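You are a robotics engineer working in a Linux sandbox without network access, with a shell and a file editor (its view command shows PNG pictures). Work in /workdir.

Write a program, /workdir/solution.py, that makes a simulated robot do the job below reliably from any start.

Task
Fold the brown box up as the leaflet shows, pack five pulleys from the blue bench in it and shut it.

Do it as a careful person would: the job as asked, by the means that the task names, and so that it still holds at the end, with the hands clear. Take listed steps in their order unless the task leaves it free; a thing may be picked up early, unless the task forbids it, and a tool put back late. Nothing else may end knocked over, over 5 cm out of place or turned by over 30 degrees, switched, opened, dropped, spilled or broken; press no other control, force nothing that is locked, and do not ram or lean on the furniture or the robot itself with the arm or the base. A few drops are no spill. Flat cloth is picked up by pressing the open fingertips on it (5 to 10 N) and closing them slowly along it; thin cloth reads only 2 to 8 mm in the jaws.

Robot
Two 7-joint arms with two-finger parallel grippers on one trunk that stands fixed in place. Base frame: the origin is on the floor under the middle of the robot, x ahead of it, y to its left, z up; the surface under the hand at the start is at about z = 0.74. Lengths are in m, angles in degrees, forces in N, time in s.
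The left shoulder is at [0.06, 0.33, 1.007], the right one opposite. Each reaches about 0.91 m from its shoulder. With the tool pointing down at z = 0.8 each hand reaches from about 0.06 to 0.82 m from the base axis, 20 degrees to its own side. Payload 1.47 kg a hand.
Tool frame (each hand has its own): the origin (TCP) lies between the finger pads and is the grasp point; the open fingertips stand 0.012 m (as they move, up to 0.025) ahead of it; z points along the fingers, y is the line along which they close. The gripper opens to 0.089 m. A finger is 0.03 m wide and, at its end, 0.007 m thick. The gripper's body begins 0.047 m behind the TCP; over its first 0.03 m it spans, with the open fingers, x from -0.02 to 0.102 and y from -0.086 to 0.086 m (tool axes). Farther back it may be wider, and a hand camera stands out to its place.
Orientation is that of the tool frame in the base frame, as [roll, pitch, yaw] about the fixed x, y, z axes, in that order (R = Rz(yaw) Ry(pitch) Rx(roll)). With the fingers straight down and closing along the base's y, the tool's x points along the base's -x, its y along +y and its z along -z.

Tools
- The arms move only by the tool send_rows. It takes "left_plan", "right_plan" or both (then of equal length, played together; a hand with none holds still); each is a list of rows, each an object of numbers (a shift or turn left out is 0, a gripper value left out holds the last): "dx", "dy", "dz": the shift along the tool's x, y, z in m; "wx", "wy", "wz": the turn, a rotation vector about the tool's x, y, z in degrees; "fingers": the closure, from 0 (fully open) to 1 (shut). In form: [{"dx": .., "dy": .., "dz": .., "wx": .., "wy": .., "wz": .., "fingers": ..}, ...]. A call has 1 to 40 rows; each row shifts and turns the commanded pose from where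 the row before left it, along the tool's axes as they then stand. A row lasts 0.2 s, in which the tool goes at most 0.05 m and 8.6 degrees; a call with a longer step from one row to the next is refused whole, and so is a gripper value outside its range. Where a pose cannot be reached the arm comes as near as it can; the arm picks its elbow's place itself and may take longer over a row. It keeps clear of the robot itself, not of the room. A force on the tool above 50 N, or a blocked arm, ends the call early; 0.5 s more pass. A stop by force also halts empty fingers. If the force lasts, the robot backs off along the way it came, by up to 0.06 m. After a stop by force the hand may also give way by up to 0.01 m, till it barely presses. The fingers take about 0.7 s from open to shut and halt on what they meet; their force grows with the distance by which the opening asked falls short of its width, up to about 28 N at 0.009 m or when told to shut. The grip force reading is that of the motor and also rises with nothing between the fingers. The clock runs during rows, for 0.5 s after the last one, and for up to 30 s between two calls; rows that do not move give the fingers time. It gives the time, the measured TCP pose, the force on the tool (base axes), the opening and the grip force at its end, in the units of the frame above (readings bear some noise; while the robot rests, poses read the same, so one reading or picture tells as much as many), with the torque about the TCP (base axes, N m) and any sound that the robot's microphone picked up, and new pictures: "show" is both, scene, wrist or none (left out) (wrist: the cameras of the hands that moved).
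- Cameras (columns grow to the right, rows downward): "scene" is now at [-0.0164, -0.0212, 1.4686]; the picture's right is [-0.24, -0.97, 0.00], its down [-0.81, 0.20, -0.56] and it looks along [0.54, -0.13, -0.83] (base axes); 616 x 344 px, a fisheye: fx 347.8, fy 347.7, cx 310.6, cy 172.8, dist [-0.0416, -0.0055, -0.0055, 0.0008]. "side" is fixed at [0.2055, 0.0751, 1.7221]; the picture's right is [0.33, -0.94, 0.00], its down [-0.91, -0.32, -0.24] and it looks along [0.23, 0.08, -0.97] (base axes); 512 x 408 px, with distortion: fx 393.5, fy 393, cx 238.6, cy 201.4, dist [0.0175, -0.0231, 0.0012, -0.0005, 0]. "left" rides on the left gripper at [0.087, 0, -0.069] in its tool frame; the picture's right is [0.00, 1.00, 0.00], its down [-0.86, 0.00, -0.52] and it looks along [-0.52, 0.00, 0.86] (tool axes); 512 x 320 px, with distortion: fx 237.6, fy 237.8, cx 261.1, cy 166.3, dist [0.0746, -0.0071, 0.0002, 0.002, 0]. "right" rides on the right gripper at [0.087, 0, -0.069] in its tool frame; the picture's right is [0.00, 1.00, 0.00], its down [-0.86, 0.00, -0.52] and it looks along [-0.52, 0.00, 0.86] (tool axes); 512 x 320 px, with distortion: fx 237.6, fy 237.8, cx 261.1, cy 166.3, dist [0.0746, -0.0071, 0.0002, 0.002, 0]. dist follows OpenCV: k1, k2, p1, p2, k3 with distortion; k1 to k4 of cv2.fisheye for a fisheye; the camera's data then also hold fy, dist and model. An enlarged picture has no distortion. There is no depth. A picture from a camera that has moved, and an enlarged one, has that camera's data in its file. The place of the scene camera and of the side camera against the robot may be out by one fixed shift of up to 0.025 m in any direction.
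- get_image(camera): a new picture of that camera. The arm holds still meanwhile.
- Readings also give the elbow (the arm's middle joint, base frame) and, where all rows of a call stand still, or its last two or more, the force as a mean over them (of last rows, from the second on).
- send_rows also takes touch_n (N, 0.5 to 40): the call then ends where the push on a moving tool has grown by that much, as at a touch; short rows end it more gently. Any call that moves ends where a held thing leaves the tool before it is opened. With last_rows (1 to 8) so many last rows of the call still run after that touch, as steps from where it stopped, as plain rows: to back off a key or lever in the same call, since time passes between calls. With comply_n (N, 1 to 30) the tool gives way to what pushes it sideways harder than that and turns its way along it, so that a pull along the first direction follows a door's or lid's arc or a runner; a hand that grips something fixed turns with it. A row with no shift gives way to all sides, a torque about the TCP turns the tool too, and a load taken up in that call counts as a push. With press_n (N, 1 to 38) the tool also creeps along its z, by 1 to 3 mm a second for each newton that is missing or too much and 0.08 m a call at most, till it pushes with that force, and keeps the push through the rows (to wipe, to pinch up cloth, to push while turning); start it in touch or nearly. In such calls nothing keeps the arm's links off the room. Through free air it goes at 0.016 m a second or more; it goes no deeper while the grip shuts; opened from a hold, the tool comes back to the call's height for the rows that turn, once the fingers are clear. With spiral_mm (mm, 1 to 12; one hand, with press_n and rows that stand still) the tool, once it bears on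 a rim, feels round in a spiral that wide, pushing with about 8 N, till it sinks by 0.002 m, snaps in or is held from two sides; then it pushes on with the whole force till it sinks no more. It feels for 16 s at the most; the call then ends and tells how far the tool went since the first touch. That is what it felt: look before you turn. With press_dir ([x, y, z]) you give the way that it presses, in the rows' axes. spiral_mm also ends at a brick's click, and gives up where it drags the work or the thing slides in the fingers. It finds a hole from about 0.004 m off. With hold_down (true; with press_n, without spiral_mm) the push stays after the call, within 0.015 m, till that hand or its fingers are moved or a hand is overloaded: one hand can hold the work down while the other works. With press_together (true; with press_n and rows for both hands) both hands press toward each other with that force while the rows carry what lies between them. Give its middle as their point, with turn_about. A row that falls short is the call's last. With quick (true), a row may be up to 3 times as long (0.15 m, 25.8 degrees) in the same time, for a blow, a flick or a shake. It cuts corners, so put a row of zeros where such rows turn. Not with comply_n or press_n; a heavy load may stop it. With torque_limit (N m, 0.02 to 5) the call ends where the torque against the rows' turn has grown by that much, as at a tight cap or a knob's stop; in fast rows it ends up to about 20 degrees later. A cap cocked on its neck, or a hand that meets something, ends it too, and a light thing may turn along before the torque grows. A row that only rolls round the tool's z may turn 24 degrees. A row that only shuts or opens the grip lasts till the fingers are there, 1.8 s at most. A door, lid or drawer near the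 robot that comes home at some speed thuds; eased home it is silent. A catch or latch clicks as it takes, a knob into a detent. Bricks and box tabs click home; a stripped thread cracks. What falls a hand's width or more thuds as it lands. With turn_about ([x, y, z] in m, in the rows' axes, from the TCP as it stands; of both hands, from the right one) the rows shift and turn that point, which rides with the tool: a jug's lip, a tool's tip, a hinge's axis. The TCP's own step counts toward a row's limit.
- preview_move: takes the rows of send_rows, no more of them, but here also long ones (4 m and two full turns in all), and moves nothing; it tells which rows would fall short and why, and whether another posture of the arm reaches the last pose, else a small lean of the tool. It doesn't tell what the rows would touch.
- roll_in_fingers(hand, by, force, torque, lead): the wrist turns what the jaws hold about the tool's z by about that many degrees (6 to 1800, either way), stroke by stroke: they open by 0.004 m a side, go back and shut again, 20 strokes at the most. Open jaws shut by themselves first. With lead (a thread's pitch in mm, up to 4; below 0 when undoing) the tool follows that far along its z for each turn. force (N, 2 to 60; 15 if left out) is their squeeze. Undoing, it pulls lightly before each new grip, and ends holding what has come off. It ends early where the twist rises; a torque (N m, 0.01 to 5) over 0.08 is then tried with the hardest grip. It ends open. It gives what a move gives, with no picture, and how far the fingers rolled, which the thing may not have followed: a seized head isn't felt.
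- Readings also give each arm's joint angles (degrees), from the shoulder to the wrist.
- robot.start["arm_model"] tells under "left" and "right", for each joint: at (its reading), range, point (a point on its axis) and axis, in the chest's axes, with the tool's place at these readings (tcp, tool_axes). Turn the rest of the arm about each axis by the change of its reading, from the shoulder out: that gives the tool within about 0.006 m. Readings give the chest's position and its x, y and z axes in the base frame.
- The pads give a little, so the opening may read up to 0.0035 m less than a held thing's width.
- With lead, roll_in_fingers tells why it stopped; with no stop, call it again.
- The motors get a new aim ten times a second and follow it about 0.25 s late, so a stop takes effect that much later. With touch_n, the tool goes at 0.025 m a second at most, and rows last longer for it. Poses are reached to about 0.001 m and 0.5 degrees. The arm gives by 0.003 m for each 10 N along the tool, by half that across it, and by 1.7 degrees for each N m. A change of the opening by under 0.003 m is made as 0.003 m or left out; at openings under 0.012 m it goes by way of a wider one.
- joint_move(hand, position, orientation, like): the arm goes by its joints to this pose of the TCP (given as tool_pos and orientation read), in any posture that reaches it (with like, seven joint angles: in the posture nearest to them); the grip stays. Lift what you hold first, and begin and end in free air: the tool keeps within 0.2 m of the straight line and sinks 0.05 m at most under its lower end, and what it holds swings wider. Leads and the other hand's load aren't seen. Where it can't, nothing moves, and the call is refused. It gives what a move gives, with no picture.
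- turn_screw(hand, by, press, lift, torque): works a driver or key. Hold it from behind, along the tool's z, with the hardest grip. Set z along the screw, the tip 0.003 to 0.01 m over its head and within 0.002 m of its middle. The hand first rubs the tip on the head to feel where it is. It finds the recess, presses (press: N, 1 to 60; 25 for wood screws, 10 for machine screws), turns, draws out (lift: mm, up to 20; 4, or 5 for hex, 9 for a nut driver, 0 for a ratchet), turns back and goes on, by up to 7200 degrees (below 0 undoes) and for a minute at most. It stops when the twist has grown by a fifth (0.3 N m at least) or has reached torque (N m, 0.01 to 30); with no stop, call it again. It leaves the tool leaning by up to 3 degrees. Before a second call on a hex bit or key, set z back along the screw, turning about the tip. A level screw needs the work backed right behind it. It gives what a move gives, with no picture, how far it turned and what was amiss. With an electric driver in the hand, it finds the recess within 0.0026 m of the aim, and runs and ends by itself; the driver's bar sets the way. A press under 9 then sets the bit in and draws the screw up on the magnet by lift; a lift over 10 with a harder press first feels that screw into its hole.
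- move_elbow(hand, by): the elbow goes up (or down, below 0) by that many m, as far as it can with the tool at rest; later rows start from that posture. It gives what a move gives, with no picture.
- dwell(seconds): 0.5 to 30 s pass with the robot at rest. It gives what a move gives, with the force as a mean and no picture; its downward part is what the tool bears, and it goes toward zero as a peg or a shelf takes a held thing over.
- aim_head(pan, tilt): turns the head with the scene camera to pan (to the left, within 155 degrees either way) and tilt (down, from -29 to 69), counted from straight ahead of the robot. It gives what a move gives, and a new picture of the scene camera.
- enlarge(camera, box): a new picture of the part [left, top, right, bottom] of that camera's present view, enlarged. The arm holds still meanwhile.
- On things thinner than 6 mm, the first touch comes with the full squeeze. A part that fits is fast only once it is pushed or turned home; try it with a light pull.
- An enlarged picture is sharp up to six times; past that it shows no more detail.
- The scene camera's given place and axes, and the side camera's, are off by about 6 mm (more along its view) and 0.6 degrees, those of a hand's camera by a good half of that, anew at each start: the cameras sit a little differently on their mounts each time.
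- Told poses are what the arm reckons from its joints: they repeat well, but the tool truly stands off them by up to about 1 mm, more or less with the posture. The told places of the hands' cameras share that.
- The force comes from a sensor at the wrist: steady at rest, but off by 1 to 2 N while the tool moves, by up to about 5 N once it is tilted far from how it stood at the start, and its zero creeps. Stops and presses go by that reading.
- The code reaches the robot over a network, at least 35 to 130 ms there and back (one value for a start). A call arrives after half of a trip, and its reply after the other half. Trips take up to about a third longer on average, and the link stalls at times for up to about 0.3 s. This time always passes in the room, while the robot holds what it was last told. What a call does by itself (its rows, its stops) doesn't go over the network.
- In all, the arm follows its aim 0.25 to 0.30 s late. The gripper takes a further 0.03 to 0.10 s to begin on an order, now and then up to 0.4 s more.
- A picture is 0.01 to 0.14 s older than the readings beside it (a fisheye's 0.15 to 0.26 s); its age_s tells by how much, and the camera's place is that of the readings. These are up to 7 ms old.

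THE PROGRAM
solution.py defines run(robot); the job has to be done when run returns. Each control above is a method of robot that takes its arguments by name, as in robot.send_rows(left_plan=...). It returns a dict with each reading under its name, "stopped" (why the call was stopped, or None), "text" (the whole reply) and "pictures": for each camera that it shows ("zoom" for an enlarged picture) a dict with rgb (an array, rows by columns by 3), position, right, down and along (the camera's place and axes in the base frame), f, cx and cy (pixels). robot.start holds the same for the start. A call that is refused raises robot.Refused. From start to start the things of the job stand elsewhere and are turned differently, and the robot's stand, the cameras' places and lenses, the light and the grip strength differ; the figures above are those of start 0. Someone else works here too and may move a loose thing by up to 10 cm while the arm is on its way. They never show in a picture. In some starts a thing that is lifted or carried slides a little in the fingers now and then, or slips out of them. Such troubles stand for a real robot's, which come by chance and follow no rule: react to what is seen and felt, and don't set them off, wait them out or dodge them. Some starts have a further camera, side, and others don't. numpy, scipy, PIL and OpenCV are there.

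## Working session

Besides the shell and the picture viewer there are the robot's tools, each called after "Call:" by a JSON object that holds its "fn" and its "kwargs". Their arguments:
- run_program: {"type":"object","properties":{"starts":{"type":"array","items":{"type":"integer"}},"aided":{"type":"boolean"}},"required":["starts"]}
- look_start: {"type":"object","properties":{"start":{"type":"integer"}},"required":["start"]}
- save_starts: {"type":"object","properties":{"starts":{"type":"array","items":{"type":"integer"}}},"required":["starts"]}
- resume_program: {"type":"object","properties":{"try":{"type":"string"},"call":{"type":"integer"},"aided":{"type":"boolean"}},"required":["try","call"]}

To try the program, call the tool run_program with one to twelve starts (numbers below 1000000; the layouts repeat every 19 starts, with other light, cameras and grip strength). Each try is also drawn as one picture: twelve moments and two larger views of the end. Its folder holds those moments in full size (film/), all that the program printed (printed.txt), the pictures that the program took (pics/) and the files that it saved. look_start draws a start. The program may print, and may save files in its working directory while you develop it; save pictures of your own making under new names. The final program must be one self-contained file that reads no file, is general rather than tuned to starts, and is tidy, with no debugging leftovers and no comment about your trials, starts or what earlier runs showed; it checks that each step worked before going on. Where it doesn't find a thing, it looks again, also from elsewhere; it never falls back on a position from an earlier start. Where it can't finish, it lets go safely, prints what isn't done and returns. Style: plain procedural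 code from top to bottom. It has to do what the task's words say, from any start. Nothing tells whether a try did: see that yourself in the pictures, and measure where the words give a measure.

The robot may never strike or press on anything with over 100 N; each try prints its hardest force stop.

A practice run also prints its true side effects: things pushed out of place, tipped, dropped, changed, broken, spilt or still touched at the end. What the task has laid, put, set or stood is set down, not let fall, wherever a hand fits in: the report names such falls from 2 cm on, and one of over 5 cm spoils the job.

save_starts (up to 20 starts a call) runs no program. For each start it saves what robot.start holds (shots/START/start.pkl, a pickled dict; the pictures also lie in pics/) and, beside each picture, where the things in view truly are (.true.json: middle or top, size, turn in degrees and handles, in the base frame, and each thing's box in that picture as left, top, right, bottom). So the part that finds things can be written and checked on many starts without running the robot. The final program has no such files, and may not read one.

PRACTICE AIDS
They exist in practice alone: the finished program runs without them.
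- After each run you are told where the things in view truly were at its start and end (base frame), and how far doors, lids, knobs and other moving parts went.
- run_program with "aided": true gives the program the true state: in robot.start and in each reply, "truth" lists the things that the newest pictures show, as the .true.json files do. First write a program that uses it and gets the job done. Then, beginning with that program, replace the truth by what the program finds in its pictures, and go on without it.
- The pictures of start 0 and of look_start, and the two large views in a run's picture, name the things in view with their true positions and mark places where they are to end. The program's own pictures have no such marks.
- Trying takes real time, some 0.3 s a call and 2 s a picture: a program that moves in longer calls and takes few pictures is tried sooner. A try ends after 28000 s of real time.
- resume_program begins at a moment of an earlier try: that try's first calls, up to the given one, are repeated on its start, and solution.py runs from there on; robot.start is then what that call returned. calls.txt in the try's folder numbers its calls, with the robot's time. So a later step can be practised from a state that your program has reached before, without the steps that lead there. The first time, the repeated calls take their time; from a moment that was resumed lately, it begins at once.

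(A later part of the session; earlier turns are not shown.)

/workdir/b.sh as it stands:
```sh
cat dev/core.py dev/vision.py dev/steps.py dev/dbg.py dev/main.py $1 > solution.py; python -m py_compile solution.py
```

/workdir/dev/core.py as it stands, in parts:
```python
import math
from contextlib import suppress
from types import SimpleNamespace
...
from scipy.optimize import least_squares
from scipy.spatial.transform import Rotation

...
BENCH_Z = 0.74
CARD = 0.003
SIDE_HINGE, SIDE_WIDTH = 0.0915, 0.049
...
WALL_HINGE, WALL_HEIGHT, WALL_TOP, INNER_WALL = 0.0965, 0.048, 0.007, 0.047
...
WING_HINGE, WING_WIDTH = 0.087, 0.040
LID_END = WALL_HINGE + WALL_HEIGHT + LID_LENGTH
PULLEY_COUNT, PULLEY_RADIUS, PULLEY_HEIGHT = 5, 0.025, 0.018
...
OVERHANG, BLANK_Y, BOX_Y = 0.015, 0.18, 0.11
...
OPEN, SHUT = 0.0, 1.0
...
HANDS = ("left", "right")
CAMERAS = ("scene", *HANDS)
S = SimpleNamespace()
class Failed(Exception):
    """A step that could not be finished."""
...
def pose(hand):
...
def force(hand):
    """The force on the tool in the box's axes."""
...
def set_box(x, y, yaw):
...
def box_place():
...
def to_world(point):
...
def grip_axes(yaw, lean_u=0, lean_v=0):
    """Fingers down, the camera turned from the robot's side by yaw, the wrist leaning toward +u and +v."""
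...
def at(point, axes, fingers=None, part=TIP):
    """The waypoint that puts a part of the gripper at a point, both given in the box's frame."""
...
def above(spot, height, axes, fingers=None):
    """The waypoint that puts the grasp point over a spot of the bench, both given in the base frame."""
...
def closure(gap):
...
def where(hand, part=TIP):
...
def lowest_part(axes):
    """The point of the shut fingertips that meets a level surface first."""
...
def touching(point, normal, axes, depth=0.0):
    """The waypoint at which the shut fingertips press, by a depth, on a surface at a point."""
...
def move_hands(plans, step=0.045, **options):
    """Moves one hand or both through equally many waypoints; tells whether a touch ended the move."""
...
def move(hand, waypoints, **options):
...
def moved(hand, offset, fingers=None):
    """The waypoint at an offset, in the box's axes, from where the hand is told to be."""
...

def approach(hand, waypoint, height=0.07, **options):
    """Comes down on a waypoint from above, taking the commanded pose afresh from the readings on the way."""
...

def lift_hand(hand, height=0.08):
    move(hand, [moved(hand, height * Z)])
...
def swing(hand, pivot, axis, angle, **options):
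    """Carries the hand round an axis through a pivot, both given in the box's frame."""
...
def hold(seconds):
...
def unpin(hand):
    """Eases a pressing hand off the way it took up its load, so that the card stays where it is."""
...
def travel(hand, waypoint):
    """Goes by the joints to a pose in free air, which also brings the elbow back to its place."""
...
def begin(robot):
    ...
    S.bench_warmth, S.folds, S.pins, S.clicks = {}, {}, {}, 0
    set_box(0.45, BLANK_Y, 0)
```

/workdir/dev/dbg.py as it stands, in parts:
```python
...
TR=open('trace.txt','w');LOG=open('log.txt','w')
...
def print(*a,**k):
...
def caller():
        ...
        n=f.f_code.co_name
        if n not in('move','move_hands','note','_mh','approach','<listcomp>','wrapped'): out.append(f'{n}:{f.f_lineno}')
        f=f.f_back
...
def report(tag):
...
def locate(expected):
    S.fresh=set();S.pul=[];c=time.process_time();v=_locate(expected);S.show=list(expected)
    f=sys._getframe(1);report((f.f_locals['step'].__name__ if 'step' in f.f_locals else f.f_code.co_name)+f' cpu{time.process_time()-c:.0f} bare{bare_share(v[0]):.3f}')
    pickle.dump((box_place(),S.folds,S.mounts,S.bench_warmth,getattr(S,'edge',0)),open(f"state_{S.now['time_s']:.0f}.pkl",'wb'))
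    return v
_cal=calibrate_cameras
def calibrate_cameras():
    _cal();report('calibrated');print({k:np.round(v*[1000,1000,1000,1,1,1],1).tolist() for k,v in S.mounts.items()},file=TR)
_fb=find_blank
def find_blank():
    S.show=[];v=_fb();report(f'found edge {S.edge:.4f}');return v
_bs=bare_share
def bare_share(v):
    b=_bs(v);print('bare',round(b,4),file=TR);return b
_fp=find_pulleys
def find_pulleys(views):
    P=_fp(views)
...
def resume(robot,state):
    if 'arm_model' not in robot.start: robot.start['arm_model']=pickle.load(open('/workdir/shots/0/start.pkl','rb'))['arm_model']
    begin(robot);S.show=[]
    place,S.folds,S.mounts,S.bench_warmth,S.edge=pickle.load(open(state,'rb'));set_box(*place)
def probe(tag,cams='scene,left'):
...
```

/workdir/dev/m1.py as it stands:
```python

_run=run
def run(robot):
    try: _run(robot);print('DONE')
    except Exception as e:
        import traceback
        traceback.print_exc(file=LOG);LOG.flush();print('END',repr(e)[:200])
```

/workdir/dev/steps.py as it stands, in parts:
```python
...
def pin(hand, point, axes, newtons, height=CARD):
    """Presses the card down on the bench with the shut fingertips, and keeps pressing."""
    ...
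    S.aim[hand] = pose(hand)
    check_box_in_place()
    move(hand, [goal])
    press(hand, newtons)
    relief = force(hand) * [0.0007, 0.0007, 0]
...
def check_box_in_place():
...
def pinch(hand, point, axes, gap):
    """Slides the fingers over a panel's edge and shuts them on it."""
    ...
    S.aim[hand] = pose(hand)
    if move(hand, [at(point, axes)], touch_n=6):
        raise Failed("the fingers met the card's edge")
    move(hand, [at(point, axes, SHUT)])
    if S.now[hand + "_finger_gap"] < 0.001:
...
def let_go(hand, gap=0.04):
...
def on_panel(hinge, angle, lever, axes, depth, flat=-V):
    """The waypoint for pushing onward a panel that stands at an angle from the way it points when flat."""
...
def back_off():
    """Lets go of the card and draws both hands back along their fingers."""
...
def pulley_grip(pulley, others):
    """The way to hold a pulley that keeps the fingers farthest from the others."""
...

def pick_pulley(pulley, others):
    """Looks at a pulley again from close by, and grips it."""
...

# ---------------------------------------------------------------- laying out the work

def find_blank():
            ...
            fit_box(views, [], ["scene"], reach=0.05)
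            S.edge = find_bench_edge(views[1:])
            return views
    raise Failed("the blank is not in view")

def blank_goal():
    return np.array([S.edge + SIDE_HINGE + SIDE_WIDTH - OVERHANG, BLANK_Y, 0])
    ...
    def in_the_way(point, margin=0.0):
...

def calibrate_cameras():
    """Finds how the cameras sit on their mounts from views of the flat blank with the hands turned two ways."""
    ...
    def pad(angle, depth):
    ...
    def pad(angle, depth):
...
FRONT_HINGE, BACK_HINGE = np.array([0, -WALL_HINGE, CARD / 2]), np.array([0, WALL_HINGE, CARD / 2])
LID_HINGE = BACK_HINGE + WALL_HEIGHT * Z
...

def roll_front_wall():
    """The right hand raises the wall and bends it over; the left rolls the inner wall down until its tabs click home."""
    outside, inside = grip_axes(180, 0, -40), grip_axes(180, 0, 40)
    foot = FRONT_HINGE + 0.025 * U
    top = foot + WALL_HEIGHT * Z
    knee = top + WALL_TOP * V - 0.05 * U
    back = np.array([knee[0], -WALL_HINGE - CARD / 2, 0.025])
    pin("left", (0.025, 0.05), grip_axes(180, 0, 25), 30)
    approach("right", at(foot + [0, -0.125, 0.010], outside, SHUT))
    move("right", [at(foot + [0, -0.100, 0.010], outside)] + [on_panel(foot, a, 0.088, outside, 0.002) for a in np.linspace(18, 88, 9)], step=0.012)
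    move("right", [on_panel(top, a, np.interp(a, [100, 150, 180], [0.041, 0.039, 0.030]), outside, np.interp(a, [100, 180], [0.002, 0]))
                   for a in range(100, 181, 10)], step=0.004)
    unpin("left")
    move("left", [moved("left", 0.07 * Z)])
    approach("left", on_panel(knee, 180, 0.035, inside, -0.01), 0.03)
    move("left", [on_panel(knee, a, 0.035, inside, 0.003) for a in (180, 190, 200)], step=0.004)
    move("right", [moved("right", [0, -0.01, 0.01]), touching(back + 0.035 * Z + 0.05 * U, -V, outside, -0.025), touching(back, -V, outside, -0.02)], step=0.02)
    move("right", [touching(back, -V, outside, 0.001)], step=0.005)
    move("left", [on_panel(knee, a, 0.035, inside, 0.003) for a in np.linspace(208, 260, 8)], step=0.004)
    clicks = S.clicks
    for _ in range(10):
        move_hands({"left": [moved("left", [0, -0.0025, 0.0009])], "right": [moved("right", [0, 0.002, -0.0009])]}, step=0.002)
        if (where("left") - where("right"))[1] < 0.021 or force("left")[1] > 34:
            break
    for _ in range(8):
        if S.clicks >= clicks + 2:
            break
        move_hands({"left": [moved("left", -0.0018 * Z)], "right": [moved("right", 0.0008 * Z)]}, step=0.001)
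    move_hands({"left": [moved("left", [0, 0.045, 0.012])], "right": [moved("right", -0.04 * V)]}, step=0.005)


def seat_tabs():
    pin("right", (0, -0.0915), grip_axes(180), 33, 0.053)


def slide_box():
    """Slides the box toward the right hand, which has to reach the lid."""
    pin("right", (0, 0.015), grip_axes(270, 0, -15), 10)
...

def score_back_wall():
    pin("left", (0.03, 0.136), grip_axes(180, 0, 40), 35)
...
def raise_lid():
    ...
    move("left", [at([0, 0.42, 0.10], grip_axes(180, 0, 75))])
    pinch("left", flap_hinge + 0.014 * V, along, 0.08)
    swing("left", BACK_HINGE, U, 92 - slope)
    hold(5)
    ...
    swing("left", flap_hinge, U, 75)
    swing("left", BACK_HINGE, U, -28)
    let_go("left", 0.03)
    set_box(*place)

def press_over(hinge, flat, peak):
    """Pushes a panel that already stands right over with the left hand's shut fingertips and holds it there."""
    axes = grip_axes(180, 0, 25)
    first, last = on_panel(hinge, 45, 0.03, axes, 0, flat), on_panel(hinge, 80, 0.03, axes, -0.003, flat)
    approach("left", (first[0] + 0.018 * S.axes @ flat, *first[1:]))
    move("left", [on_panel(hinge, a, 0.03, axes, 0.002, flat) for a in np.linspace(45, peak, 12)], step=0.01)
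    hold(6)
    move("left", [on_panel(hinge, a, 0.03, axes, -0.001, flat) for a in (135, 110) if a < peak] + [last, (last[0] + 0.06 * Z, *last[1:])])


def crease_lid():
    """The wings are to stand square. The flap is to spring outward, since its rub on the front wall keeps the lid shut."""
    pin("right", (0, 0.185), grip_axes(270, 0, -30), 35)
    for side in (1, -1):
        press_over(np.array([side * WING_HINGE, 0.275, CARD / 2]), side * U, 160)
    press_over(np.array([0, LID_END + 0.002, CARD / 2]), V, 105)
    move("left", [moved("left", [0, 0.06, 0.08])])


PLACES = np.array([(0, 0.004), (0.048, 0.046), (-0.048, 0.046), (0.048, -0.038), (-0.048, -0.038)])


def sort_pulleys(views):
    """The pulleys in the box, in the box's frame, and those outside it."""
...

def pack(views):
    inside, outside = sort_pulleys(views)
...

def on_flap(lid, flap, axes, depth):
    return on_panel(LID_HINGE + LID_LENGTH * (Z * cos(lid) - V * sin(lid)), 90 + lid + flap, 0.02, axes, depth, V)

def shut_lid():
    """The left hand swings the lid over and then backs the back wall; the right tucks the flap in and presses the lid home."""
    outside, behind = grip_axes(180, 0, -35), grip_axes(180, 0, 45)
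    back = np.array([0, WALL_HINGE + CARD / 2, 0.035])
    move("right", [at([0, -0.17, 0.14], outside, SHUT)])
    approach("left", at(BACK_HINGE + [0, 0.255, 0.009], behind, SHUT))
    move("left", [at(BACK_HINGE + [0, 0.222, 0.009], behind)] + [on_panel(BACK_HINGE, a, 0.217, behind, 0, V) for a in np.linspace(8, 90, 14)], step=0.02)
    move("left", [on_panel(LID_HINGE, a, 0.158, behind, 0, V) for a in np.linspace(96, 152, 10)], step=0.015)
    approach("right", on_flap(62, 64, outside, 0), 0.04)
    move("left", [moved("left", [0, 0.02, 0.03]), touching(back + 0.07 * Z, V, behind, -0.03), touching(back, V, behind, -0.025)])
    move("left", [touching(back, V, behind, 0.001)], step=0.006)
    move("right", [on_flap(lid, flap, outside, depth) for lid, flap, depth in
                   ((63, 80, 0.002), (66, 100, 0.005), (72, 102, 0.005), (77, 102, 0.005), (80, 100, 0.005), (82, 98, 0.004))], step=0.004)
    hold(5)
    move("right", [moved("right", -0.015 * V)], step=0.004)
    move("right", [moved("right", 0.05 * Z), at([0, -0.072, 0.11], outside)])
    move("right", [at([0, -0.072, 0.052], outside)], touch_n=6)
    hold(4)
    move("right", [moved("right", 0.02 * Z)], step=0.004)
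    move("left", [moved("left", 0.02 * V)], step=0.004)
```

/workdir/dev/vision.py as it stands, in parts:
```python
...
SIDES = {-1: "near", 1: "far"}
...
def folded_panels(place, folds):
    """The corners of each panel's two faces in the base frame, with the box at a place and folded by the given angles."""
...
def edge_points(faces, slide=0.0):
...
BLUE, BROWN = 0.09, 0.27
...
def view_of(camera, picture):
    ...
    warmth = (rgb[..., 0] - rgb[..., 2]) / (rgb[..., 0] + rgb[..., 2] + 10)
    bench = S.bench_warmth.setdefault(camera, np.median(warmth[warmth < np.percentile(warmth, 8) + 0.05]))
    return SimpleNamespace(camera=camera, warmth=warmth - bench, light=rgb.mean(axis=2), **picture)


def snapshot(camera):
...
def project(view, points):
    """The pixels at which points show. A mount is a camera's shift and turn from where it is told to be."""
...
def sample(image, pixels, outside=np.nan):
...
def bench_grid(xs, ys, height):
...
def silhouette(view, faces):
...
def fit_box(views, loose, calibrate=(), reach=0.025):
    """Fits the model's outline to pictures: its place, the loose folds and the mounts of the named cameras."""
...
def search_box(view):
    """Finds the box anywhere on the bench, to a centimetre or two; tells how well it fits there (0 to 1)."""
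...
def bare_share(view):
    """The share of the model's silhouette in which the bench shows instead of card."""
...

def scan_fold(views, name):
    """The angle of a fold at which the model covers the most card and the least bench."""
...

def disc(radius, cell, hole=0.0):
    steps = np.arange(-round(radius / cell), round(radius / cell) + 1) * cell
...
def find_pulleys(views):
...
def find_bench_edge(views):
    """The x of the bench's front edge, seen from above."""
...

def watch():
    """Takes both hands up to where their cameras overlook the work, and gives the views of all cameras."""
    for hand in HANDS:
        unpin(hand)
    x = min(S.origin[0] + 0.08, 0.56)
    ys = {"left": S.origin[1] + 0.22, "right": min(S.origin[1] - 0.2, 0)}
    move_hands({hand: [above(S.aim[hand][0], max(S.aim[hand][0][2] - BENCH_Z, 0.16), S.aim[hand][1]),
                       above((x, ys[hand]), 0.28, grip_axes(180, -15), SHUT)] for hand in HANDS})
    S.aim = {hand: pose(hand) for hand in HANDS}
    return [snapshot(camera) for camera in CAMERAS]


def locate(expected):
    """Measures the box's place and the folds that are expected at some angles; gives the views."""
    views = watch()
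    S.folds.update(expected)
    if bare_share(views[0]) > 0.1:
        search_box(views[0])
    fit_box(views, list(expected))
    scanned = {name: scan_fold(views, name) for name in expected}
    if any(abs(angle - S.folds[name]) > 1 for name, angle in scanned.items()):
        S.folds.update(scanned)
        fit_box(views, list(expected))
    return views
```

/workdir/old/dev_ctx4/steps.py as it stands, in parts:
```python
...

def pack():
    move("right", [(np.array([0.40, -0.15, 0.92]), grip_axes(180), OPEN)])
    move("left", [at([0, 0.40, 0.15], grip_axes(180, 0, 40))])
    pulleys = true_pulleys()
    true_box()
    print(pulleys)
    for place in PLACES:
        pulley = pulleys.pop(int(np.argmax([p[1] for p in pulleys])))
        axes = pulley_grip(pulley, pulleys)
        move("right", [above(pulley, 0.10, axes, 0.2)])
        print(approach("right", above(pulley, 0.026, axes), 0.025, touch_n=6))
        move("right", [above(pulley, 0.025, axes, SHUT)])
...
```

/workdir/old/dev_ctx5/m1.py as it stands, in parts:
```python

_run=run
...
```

```bash
cd /workdir && python - <<'E'
def sub(f,a,b):
    s=open(f).read(); assert s.count(a)==1,(f,a,s.count(a)); open(f,'w').write(s.replace(a,b))
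def between(f,a,b,new):
    s=open(f).read(); i=s.index(a); j=s.index(b,i) if b else len(s); open(f,'w').write(s[:i]+new+s[j:])
c='dev/core.py'
between(c,'def approach(','def lift_hand','''def feel_to(hand, waypoint):
    """Goes slowly to a waypoint that should lie in free air."""
    if move(hand, [waypoint], touch_n=7):
        raise Failed("the fingers met something on their way")


def approach(hand, waypoint, height=0.07):
    """Comes down on a waypoint from above, taking the commanded pose afresh from the readings on the way."""
    move(hand, [(waypoint[0] + height * Z, *waypoint[1:])])
    S.aim[hand] = pose(hand)
    feel_to(hand, waypoint)


''')
sub(c,'''    set_box(0.45, BLANK_Y, 0)''','''    S.edge, S.goal, S.views = 0.0, None, []
    set_box(0.45, BLANK_Y, 0)''')

v='dev/vision.py'
between(v,'def scan_fold','def disc','''def mismatch(views, folds):
    """By how many pixels the model covers more bench than card. The floor before the bench is brown too and does not count."""
    floor = [bench_grid(S.edge - np.array([0, 0.15]), y + np.array([0, 0.1]), 0) for y in np.arange(-0.2, 0.7, 0.1)]
    faces = folded_panels(box_place(), folds) + floor
    return sum(np.sum(silhouette(view, faces) * view.sign) for view in views)


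def scan_fold(views, name):
    """The angle of a fold that suits the pictures best; the present one, unless another is clearly better."""
    def cost(change):
        return (100 + 2 * abs(change)) * (change != 0) + mismatch(views, {**S.folds, name: S.folds[name] + change})

    return S.folds[name] + min(np.arange(-round(max(S.folds[name], 0) / 10) - 1, 3) * 10, key=cost)


''')
sub(v,'''    bench = S.bench_warmth.setdefault(camera, np.median(warmth[warmth < np.percentile(warmth, 8) + 0.05]))
    return SimpleNamespace(camera=camera, warmth=warmth - bench, light=rgb.mean(axis=2), **picture)
''','''    warmth -= S.bench_warmth.setdefault(camera, np.median(warmth[warmth < np.percentile(warmth, 8) + 0.05]))
    sign = np.float32(warmth < BLUE) - np.float32(warmth > BROWN)
    return SimpleNamespace(camera=camera, warmth=warmth, sign=sign, light=rgb.mean(axis=2), **picture)
''')
between(v,'def watch():',None,'''def watch():
    """Takes both hands up to where their cameras overlook the work, and gives the views of all cameras."""
    x = min(S.origin[0] + 0.08, 0.56)
    ys = {"left": np.clip(S.origin[1] + 0.22, 0.3, 0.55), "right": np.clip(S.origin[1] - 0.2, -0.15, 0)}
    posts = {hand: above((x, ys[hand]), 0.28, grip_axes(180, -15), SHUT) for hand in HANDS}
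    for hand in HANDS:
        unpin(hand)
    try:
        move_hands({hand: [above(S.aim[hand][0], max(S.aim[hand][0][2] - BENCH_Z, 0.16), S.aim[hand][1]), posts[hand]] for hand in HANDS})
    except OutOfReach:
        for hand in HANDS:
            with suppress(OutOfReach):
                move(hand, [above(S.aim[hand][0], 0.25, S.aim[hand][1], SHUT)])
            travel(hand, posts[hand])
    S.aim = {hand: pose(hand) for hand in HANDS}
    S.views = [snapshot(camera) for camera in CAMERAS]
    return S.views


def locate(expected):
    """Measures the box's place and the named folds, each of which lies between its last and its expected angle."""
    views, place, before = watch(), box_place(), S.folds
    fits = []
    for share, search in itertools.product((1, 0.6, 0) if expected else (1,), (False, True)):
        set_box(*place)
        S.folds = {**before, **{name: share * angle + (1 - share) * before.get(name, 0) for name, angle in expected.items()}}
        if not search or bare_share(views[0]) > 0.03 and search_box(views[0]):
            fit_box(views, list(expected))
            fits.append((mismatch(views, S.folds) + 300 * (share < 1), box_place(), S.folds))
    _, place, S.folds = min(fits, key=lambda fit: fit[0])
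    set_box(*place)
    scanned = {name: scan_fold(views, name) for name in expected}
    if any(angle != S.folds[name] for name, angle in scanned.items()):
        S.folds.update(scanned)
        fit_box(views, list(expected))
    return views
''')
sub(c,'import math\n','import itertools\nimport math\n')

s='dev/steps.py'
sub(s,'''    check_box_in_place()
    move(hand, [goal])
''','''    check_box_in_place()
    feel_to(hand, goal)
''')
sub(s,'''    if move(hand, [at(point, axes)], touch_n=6):
        raise Failed("the fingers met the card's edge")
''','''    feel_to(hand, at(point, axes))
''')
between(s,'def pick_pulley','# ---------------------------------------------------------------- laying','''def holds_pulley():
    return abs(S.now["right_finger_gap"] - 2 * PULLEY_RADIUS) < 0.006 and S.now["right_grip_force"] > 8


def pick_pulley(pulley, others):
    """Looks at a pulley again from close by, and grips it."""
    axes = pulley_grip(pulley, others)
    move("right", [above(pulley, 0.11, axes, closure(0.075))])
    S.aim["right"] = pose("right")
    near = [seen for seen in find_pulleys([snapshot("right")]) if np.linalg.norm(seen - pulley) < 0.02]
    if not near:
        raise Failed("the pulley has moved")
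    move("right", [above(near[0], 0.06, axes)])
    feel_to("right", above(near[0], 0.026, axes))
    move("right", [above(near[0], 0.025, axes, SHUT)])
    if not holds_pulley():
        move("right", [moved("right", [0, 0, 0], closure(0.075))])
        raise Failed("the fingers missed the pulley")


def put_pulley(spot, axes, height):
    """Carries the gripped pulley at a height to a spot and sets it down there."""
    start, start_axes = S.aim["right"]
    move("right", [above(start, height, start_axes), above(spot, height, axes)])
    if not holds_pulley():
        raise Failed("the pulley slipped out")
    move("right", [above(spot, 0.018, axes)], touch_n=3)
    if holds_pulley() and pose("right")[0][2] > BENCH_Z + 0.045:
        raise Failed("the pulley met something on its way down")
    move("right", [moved("right", [0, 0, 0], closure(0.06))])
    lift_hand("right")


def carry_pulley(pulley, others, spot, axes, height):
    """Takes a pulley to a spot, or else back to where it lay."""
    pick_pulley(pulley, others)
    home = S.aim["right"]
    try:
        put_pulley(spot, axes, height)
    except Failed:
        if holds_pulley():
            put_pulley(*home, height)
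        raise


def sort_pulleys():
    """The pulleys in the box, in the box's frame, and those outside it."""
    inside, outside = [], []
    for pulley in find_pulleys(S.views[::-1]):
        local = S.axes[:2, :2].T @ (pulley - S.origin[:2])
        if np.abs(local).max() < SIDE_HINGE:
            inside.append(local)
        else:
            outside.append(pulley)
    return inside, outside


''')
between(s,'def sort_pulleys(views)','def pack','')
between(s,'def blank_goal','def calibrate_cameras','''def in_the_way(points, margin=0.0):
    """Which points lie where the box is to be worked on, or on its way there."""
    points = np.reshape(points, (-1, 2))
    path = np.concatenate([edge_points(folded_panels(place, S.folds))[0, :, :2] for place in np.linspace(box_place(), S.goal, 9)])
    return (points[:, 1] > BLANK_Y - 0.255 - margin) | (cKDTree(path).query(points)[0] < 0.04 + margin)


def clear_the_way():
    """Moves the pulleys that are in the way to free spots on the bench."""
    pulleys = sort_pulleys()[1]
    xs, ys = np.arange(S.edge, S.edge + 0.40, 0.005), np.arange(-0.36, 0, 0.005)
    bench = np.any([sample(view.warmth, project(view, bench_grid(xs, ys, 0))) < BLUE for view in S.views], axis=0)
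    room = 0.005 * cv2.distanceTransform(np.pad(np.uint8(bench), 1), cv2.DIST_L2, 5)[1:-1, 1:-1]
    spots = bench_grid(xs, ys, 0)[room > 0.042, :2]
    spots = spots[(spots[:, 0] < 0.62) & ~in_the_way(spots, 0.01)]
    for index in np.argsort([-pulley[1] for pulley in pulleys]):
        pulley, others = pulleys[index], pulleys[:index] + pulleys[index + 1:]
        if in_the_way(pulley).any():
            if len(spots) == 0:
                raise Failed("there is no free spot for a pulley")
            spot = max(spots, key=lambda s: min([0.085] + [np.linalg.norm(s - o) for o in others]) - 0.01 * np.linalg.norm(s - pulley))
            carry_pulley(pulley, others, spot, pulley_grip(spot, others), 0.055)
            pulleys[index] = spot


def drag_box():
    """Slides the box under both hands' fingertips to its place, and a little beyond, since the fingers give."""
    points = {"left": np.array([0, 0.2, CARD]), "right": np.array([0, -0.125, CARD])}
    axes = {"left": grip_axes(270), "right": grip_axes(180, -15, -15)}
    if S.folds.get("front wall", 0) > 5:
        points["right"], axes["right"] = np.array([0, -0.035, CARD]), S.axes @ grip_axes(270, 0, -15)
    start, way = box_place(), S.goal - box_place()
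    beyond = 1.1 + 0.002 / max(np.linalg.norm(way[:2]), 0.01)

    def plans(stages):
        result = {hand: [] for hand in HANDS}
        for share, height in stages:
            set_box(*(start + way * share))
            for hand in HANDS:
                result[hand].append((to_world(points[hand] + height * Z) - axes[hand] @ lowest_part(axes[hand]), axes[hand], SHUT))
        return result

    move_hands(plans([(0, 0.12), (0, 0.07)]))
    S.aim = {hand: pose(hand) for hand in HANDS}
    check_box_in_place()
    if move_hands(plans([(0, 0.003)]), touch_n=7):
        raise Failed("the fingers met something on their way")
    move_hands(plans([(0, -0.004)]), step=0.002)
    move_hands(plans([(share, -0.004) for share in np.linspace(0, beyond, 9)[1:]]), step=0.012)
    move_hands(plans([(beyond, 0.1)]))
    set_box(*S.goal)


''')
sub(c,'from scipy.spatial.transform','from scipy.spatial import cKDTree\nfrom scipy.spatial.transform')
between(s,'def roll_front_wall','def seat_tabs','''def roll_front_wall():
    """The right hand raises the wall and bends it over; the left rolls the inner wall down until its tabs click home."""
    outside, inside = grip_axes(180, 0, -40), grip_axes(180, 0, 40)
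    foot = FRONT_HINGE + 0.025 * U
    top = foot + WALL_HEIGHT * Z
    knee = top + WALL_TOP * V - 0.05 * U
    back = np.array([knee[0], -WALL_HINGE - CARD / 2, 0.025])
    bent_over = S.folds.get("wall top", 0) + S.folds.get("inner wall", 0) > 80
    pin("left", (0.025, 0.05), grip_axes(180, 0, 25), 30)
    if bent_over:
        approach("right", touching(back, -V, outside, -0.05))
        move("right", [touching(back, -V, outside, 0.001)], step=0.005)
    else:
        approach("right", at(foot + [0, -0.125, 0.010], outside, SHUT))
        move("right", [at(foot + [0, -0.100, 0.010], outside)] + [on_panel(foot, a, 0.088, outside, 0.002) for a in np.linspace(18, 88, 9)], step=0.012)
        move("right", [on_panel(top, a, np.interp(a, [100, 150, 180], [0.041, 0.039, 0.030]), outside, np.interp(a, [100, 180], [0.002, 0]))
                       for a in range(100, 181, 10)], step=0.004)
    unpin("left")
    move("left", [moved("left", 0.07 * Z)])
    approach("left", on_panel(knee, 180, 0.035, inside, -0.01), 0.03)
    move("left", [on_panel(knee, a, 0.035, inside, 0.003) for a in (180, 190, 200)], step=0.004)
    if not bent_over:
        move("right", [moved("right", [0, -0.01, 0.01]), touching(back + 0.035 * Z + 0.05 * U, -V, outside, -0.025), touching(back, -V, outside, -0.02)], step=0.02)
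        move("right", [touching(back, -V, outside, 0.001)], step=0.005)
    move("left", [on_panel(knee, a, 0.035, inside, 0.003) for a in np.linspace(208, 260, 8)], step=0.004)
    squeezes = 0
    while squeezes < 14 and force("left")[1] < (29 if (where("left") - where("right"))[1] < 0.021 else 34):
        move_hands({"left": [moved("left", [0, -0.0025, 0.0009])], "right": [moved("right", [0, 0.002, -0.0009])]}, step=0.002)
        squeezes += 1
    for _ in range(12):
        if S.clicks >= 2 or where("left")[2] < 0.011:
            break
        move_hands({"left": [moved("left", -0.0018 * Z)], "right": [moved("right", 0.0008 * Z)]}, step=0.001)
    move_hands({"left": [moved("left", [0, 0.05, 0.015])], "right": [moved("right", -0.045 * V)]}, step=0.005)


''')
between(s,'def slide_box','def score_back_wall','')
sub(s,'''    swing("left", BACK_HINGE, U, -28)
    let_go("left", 0.03)''','''    swing("left", BACK_HINGE, U, -28)
    let_go("left", 0.03)''')
sub(s,'''    pinch("left", flap_hinge + 0.014 * V, along, 0.08)
    swing("left", BACK_HINGE, U, 92 - slope)''','''    pinch("left", flap_hinge + 0.014 * V, along, 0.06)
    swing("left", BACK_HINGE, U, 92 - slope)''')
between(s,'def press_over','PLACES =','''def press_over(hinge, flat, peak):
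    """Pushes a standing panel of the lid right over with the left hand's shut fingertips and holds it there."""
    axes = grip_axes(180, 0, 25)
    first, last = on_panel(hinge, 45, 0.03, axes, 0, flat), on_panel(hinge, 75, 0.03, axes, -0.003, flat)
    pin("right", (0, 0.185), grip_axes(270, 0, -30), 35)
    approach("left", (first[0] + 0.018 * S.axes @ flat, *first[1:]))
    move("left", [on_panel(hinge, a, 0.03, axes, 0.002, flat) for a in np.linspace(45, peak, 12)], step=0.01)
    hold(6)
    move("left", [on_panel(hinge, a, 0.03, axes, -0.001, flat) for a in np.linspace(peak, 85, 6)] + [last], step=0.008)
    move("left", [moved("left", 0.06 * Z), moved("left", [0, 0.06, 0.14])])


def crease_wing(side):
    """A wing has to stand square, or it lands on the box's side."""
    press_over(np.array([side * WING_HINGE, 0.275, CARD / 2]), side * U, 162)


def crease_flap():
    """The flap is to spring outward, since its rub on the front wall keeps the lid shut."""
    press_over(np.array([0, LID_END + 0.002, CARD / 2]), V, 105)


''')
between(s,'def pack(','def on_flap','''def pack():
    inside, outside = sort_pulleys()
    move("left", [above((S.origin[0], S.origin[1] + 0.40), 0.28, grip_axes(180))])
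    outside.sort(key=lambda pulley: pulley[1])
    while outside and len(inside) < PULLEY_COUNT:
        place = max(PLACES, key=lambda p: min([0.056] + [np.linalg.norm(p - other) for other in inside]))
        carry_pulley(outside.pop(), outside, to_world([*place, 0]), S.axes @ grip_axes(180), 0.09)
        inside.append(place)


''')
between(s,'def shut_lid',None,'''def shut_lid():
    """The left hand swings the lid over, the right tucks the flap in and presses it home; the idle hand backs the box."""
    outside, low, behind = grip_axes(180, 0, -35), grip_axes(180, 0, -50), grip_axes(180, 0, 45)
    front, back = np.array([0, -WALL_HINGE - CARD / 2, 0.025]), np.array([0, WALL_HINGE + CARD / 2, 0.035])
    approach("right", touching(front, -V, low, -0.015))
    check_box_in_place()
    move("right", [touching(front, -V, low)], step=0.005)
    approach("left", at(BACK_HINGE + [0, 0.255, 0.009], behind, SHUT))
    move("left", [at(BACK_HINGE + [0, 0.222, 0.009], behind)] + [on_panel(BACK_HINGE, a, 0.217, behind, 0, V) for a in np.linspace(8, 90, 14)], step=0.02)
    move("left", [on_panel(LID_HINGE, a, 0.158, behind, 0, V) for a in np.linspace(96, 152, 10)], step=0.015)
    move("right", [touching(front, -V, low, -0.03), at([0, -0.17, 0.14], outside)])
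    approach("right", on_flap(62, 64, outside, 0), 0.04)
    move("left", [moved("left", [0, 0.02, 0.03]), touching(back + 0.07 * Z, V, behind, -0.03), touching(back, V, behind, -0.025)])
    move("left", [touching(back, V, behind, 0.001)], step=0.006)
    move("right", [on_flap(lid, flap, outside, depth) for lid, flap, depth in
                   ((63, 80, 0.002), (66, 100, 0.005), (72, 102, 0.005), (77, 102, 0.005), (80, 100, 0.005), (82, 98, 0.004))], step=0.004)
    hold(5)
    move("right", [moved("right", -0.015 * V)], step=0.004)
    move("right", [moved("right", 0.05 * Z), at([0, -0.072, 0.11], outside)])
    move("right", [at([0, -0.072, 0.052], outside)], touch_n=6)
    hold(4)
    move("right", [moved("right", 0.02 * Z)], step=0.004)
    move("left", [moved("left", 0.02 * V)], step=0.004)
    hold(3)
''')
E
cat > dev/main.py <<'E'

# ---------------------------------------------------------------- the job

SIDE_NAMES = ("near side", "far side")
CLOSE, ROUGH = np.array([0.006, 0.02, 4]), np.array([0.02, 0.025, 6])


def tried(step, *arguments):
    """Does a step; where it goes wrong, lets go of the card. Tells whether it ran to its end."""
    place = box_place()
    try:
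        step(*arguments)
        return True
    except (Failed, S.robot.Refused) as reason:
        print(f"{step.__name__} was broken off: {reason}")
        set_box(*place)
        back_off()
        return False


def make_ready(tolerance):
    """Sees to it that no pulley is in the way and that the box lies at its place."""
    for _ in range(8):
        if in_the_way(sort_pulleys()[1]).any():
            tried(clear_the_way)
        elif np.any(np.abs(S.goal - box_place()) > tolerance):
            tried(drag_box)
        else:
            return
        locate({})
    raise Failed("the box could not be brought to its place")


def attempt(step, *arguments, expected, loose=(), tolerance=ROUGH, done=lambda: True):
    """Does a step and looks at the result until each expected fold (name: angle, least angle) stands."""
    for _ in range(4):
        if tolerance is not None:
            make_ready(tolerance)
        tried(step, *arguments)
        locate({**{name: S.folds[name] for name in loose}, **{name: angle for name, (angle, _) in expected.items()}})
        if done() and all(S.folds[name] >= least for name, (_, least) in expected.items()):
            return
    raise Failed(f"{step.__name__} did not work")


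def lay_out():
    """The blank is to lie square, with its near side a little over the bench's edge."""
    def measure_edge():
        S.edge = find_bench_edge(survey[1:])
        S.goal = np.array([S.edge + SIDE_HINGE + SIDE_WIDTH - OVERHANG, BLANK_Y, 0])

    survey = find_blank()
    measure_edge()
    make_ready(2 * ROUGH)
    calibrate_cameras()
    measure_edge()


def fold_sides():
    attempt(score_far_side, expected={"far side": (16, 8)}, tolerance=CLOSE)
    attempt(fold_side, -1, expected={"near side": (84, 62), "near front ear": (-12, -90), "near back ear": (-12, -90)},
            loose=["far side"], tolerance=1.3 * CLOSE)
    attempt(fold_side, 1, expected={"far side": (86, 70), "far front ear": (-10, -90), "far back ear": (-10, -90)}, loose=["near side"])


def fold_ears():
    for step, end in ((fold_back_ear, "back"), (fold_front_ear, "front")):
        for side in (1, -1):
            attempt(step, side, expected={f"{SIDES[side]} {end} ear": (87, 60)}, loose=SIDE_NAMES)


def fold_front_wall():
    attempt(score_front_wall, expected={"front wall": (19, 8)}, loose=SIDE_NAMES)
    S.folds.update({"near side": 89, "far side": 89, "near front ear": 90, "far front ear": 90})
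    S.clicks = 0
    attempt(roll_front_wall, expected={"front wall": (90, 80), "wall top": (80, 0), "inner wall": (99, 0)}, done=lambda: S.clicks > 0)
    S.folds.update({"front wall": 90, "wall top": 80, "inner wall": 99})
    attempt(seat_tabs, expected={"front wall": (90, 80)})


def fold_lid():
    S.goal[1] = BOX_Y
    attempt(score_back_wall, expected={"back wall": (18, 10)}, tolerance=np.array([0.02, 0.012, 5]))
    attempt(raise_lid, expected={"back wall": (9, -90), "near wing": (52, 30), "far wing": (52, 30), "flap": (39, 20)}, tolerance=None)
    for side in (1, -1):
        attempt(crease_wing, side, expected={SIDES[side] + " wing": (95, 89)}, loose=["back wall"], tolerance=None)
    attempt(crease_flap, expected={"flap": (60, 48)}, loose=["back wall", "near wing", "far wing"], tolerance=None)


def pack_pulleys():
    for _ in range(8):
        tried(pack)
        locate({})
        if len(sort_pulleys()[0]) >= PULLEY_COUNT:
            return
    raise Failed("not all pulleys could be packed")


def shut_box():
    attempt(shut_lid, expected={"back wall": (88, 80), "lid": (93, 84), "flap": (86, 0)}, tolerance=None)


def run(robot):
    begin(robot)
    stages = (lay_out, fold_sides, fold_ears, fold_front_wall, fold_lid, pack_pulleys, shut_box)
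    for index, stage in enumerate(stages):
        try:
            stage()
        except (Failed, robot.Refused) as reason:
            back_off()
            print(f"Stopped: {reason}. Not done: " + ", ".join(rest.__name__.replace("_", " ") for rest in stages[index:]) + ".")
            return
    print("The box is folded, packed and shut.")
E
python - <<'E'
import os;os.chdir('/workdir')
def sub(f,a,b):
    s=open(f).read(); assert s.count(a)==1,(f,a,s.count(a)); open(f,'w').write(s.replace(a,b))
sub('dev/steps.py','''            S.edge = find_bench_edge(views[1:])
''','')
sub('dev/dbg.py',"report(f'found edge {S.edge:.4f}')","report('found')")
sub('dev/dbg.py',"_cal();report('calibrated')","_cal();report(f'calibrated {S.edge:.3f}')")
sub('dev/dbg.py',"getattr(S,'edge',0)),open","S.edge,S.goal),open")
sub('dev/dbg.py',"place,S.folds,S.mounts,S.bench_warmth,S.edge=pickle.load(open(state,'rb'));set_box(*place)","place,S.folds,S.mounts,S.bench_warmth,S.edge,S.goal=pickle.load(open(state,'rb'));set_box(*place)")
sub('dev/dbg.py',"""    b=_bs(v);print('bare',round(b,4),file=TR);return b""","""    b=_bs(v)
    if sys._getframe(1).f_code.co_name=='check_box_in_place': print('bare',round(b,4),file=TR)
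    return b""")
sub('dev/dbg.py',"(f.f_locals['step'].__name__ if 'step' in f.f_locals else f.f_code.co_name)","(f.f_locals['step'].__name__+str(f.f_locals['arguments'] or '') if 'step' in f.f_locals else f.f_code.co_name)")
sub('dev/dbg.py',"'move','move_hands','note','_mh','approach',","'move','move_hands','note','_mh','approach','feel_to',")
E
grep -n "right_grip_force\|grip" runs/049_start4/printed.txt | head -3; sh b.sh dev/m1.py; sed -n '/^def find_blank/,/^def in_the_way/p' dev/steps.py
```

```text
def find_blank():
    move_hands({hand: [above((min(S.aim[hand][0][0], 0.42), S.aim[hand][0][1]), 0.34, S.aim[hand][1], OPEN)] for hand in HANDS})
    travel("right", above((0.35, -0.38), 0.31, grip_axes(180)))
    travel("left", above((0.30, 0.58), 0.31, grip_axes(270)))
    for pan, tilt in ((8, 57), (30, 50), (-15, 50)):
        note(S.robot.aim_head(pan=pan, tilt=tilt))
        scene = snapshot("scene")
        if search_box(scene) > 0.4:
            fit_box([scene], [], reach=0.04)
            views = watch()
            fit_box(views[1:], [], reach=0.05)
            fit_box(views, [], ["scene"], reach=0.05)
            return views
    raise Failed("the blank is not in view")


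def in_the_way(points, margin=0.0):
```

```bash
cd /workdir && python - <<'E'
def sub(f,a,b):
    s=open(f).read(); assert s.count(a)==1,(f,a,s.count(a)); open(f,'w').write(s.replace(a,b))
s='dev/steps.py'
sub(s,' < 0.006 and S.now["right_grip_force"] > 8',' < 0.006')
sub(s,'~in_the_way(spots, 0.01)','~in_the_way(spots, 0.012)')
sub(s,'if in_the_way(pulley).any():','if in_the_way(pulley, 0.004).any():')
E
sh b.sh dev/m1.py; cat > tmp/undef.py <<'E'
import ast,builtins,sys,symtable
src=open(sys.argv[1]).read();top=symtable.symtable(src,'s','exec')
g={s.get_name() for s in top.get_symbols() if s.is_assigned() or s.is_imported() or s.is_namespace()}|set(dir(builtins));used=set()
def walk(t):
    for s in t.get_symbols():
        if s.is_referenced() and (s.is_global() or t is top):
            used.add(s.get_name())
            if s.get_name() not in g: print('undefined',s.get_name(),t.get_name())
        if t is not top and s.is_local() and not s.is_referenced() and not s.is_parameter() and s.get_name()!='_' and not any(s.get_name() in [x.get_name() for x in c.get_symbols()] for c in t.get_children()): print('unused local',s.get_name(),t.get_name())
    for c in t.get_children(): walk(c)
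walk(top);print('unused',sorted(g-set(dir(builtins))-used))
E
python tmp/undef.py solution.py
```

```text
unused local first move_hands
unused local position swing
unused local axes swing
unused local error posture
unused local swing posture
unused local limits posture
unused local first edge_samples
unused local span fit_box
unused local faces fit_box
unused local points errors
unused local x watch
unused local ys watch
unused local closing room
unused ['BACK_EAR_LENGTH', 'FRONT_EAR_LENGTH', 'GIVE', 'os', 'probe', 'resume']
```

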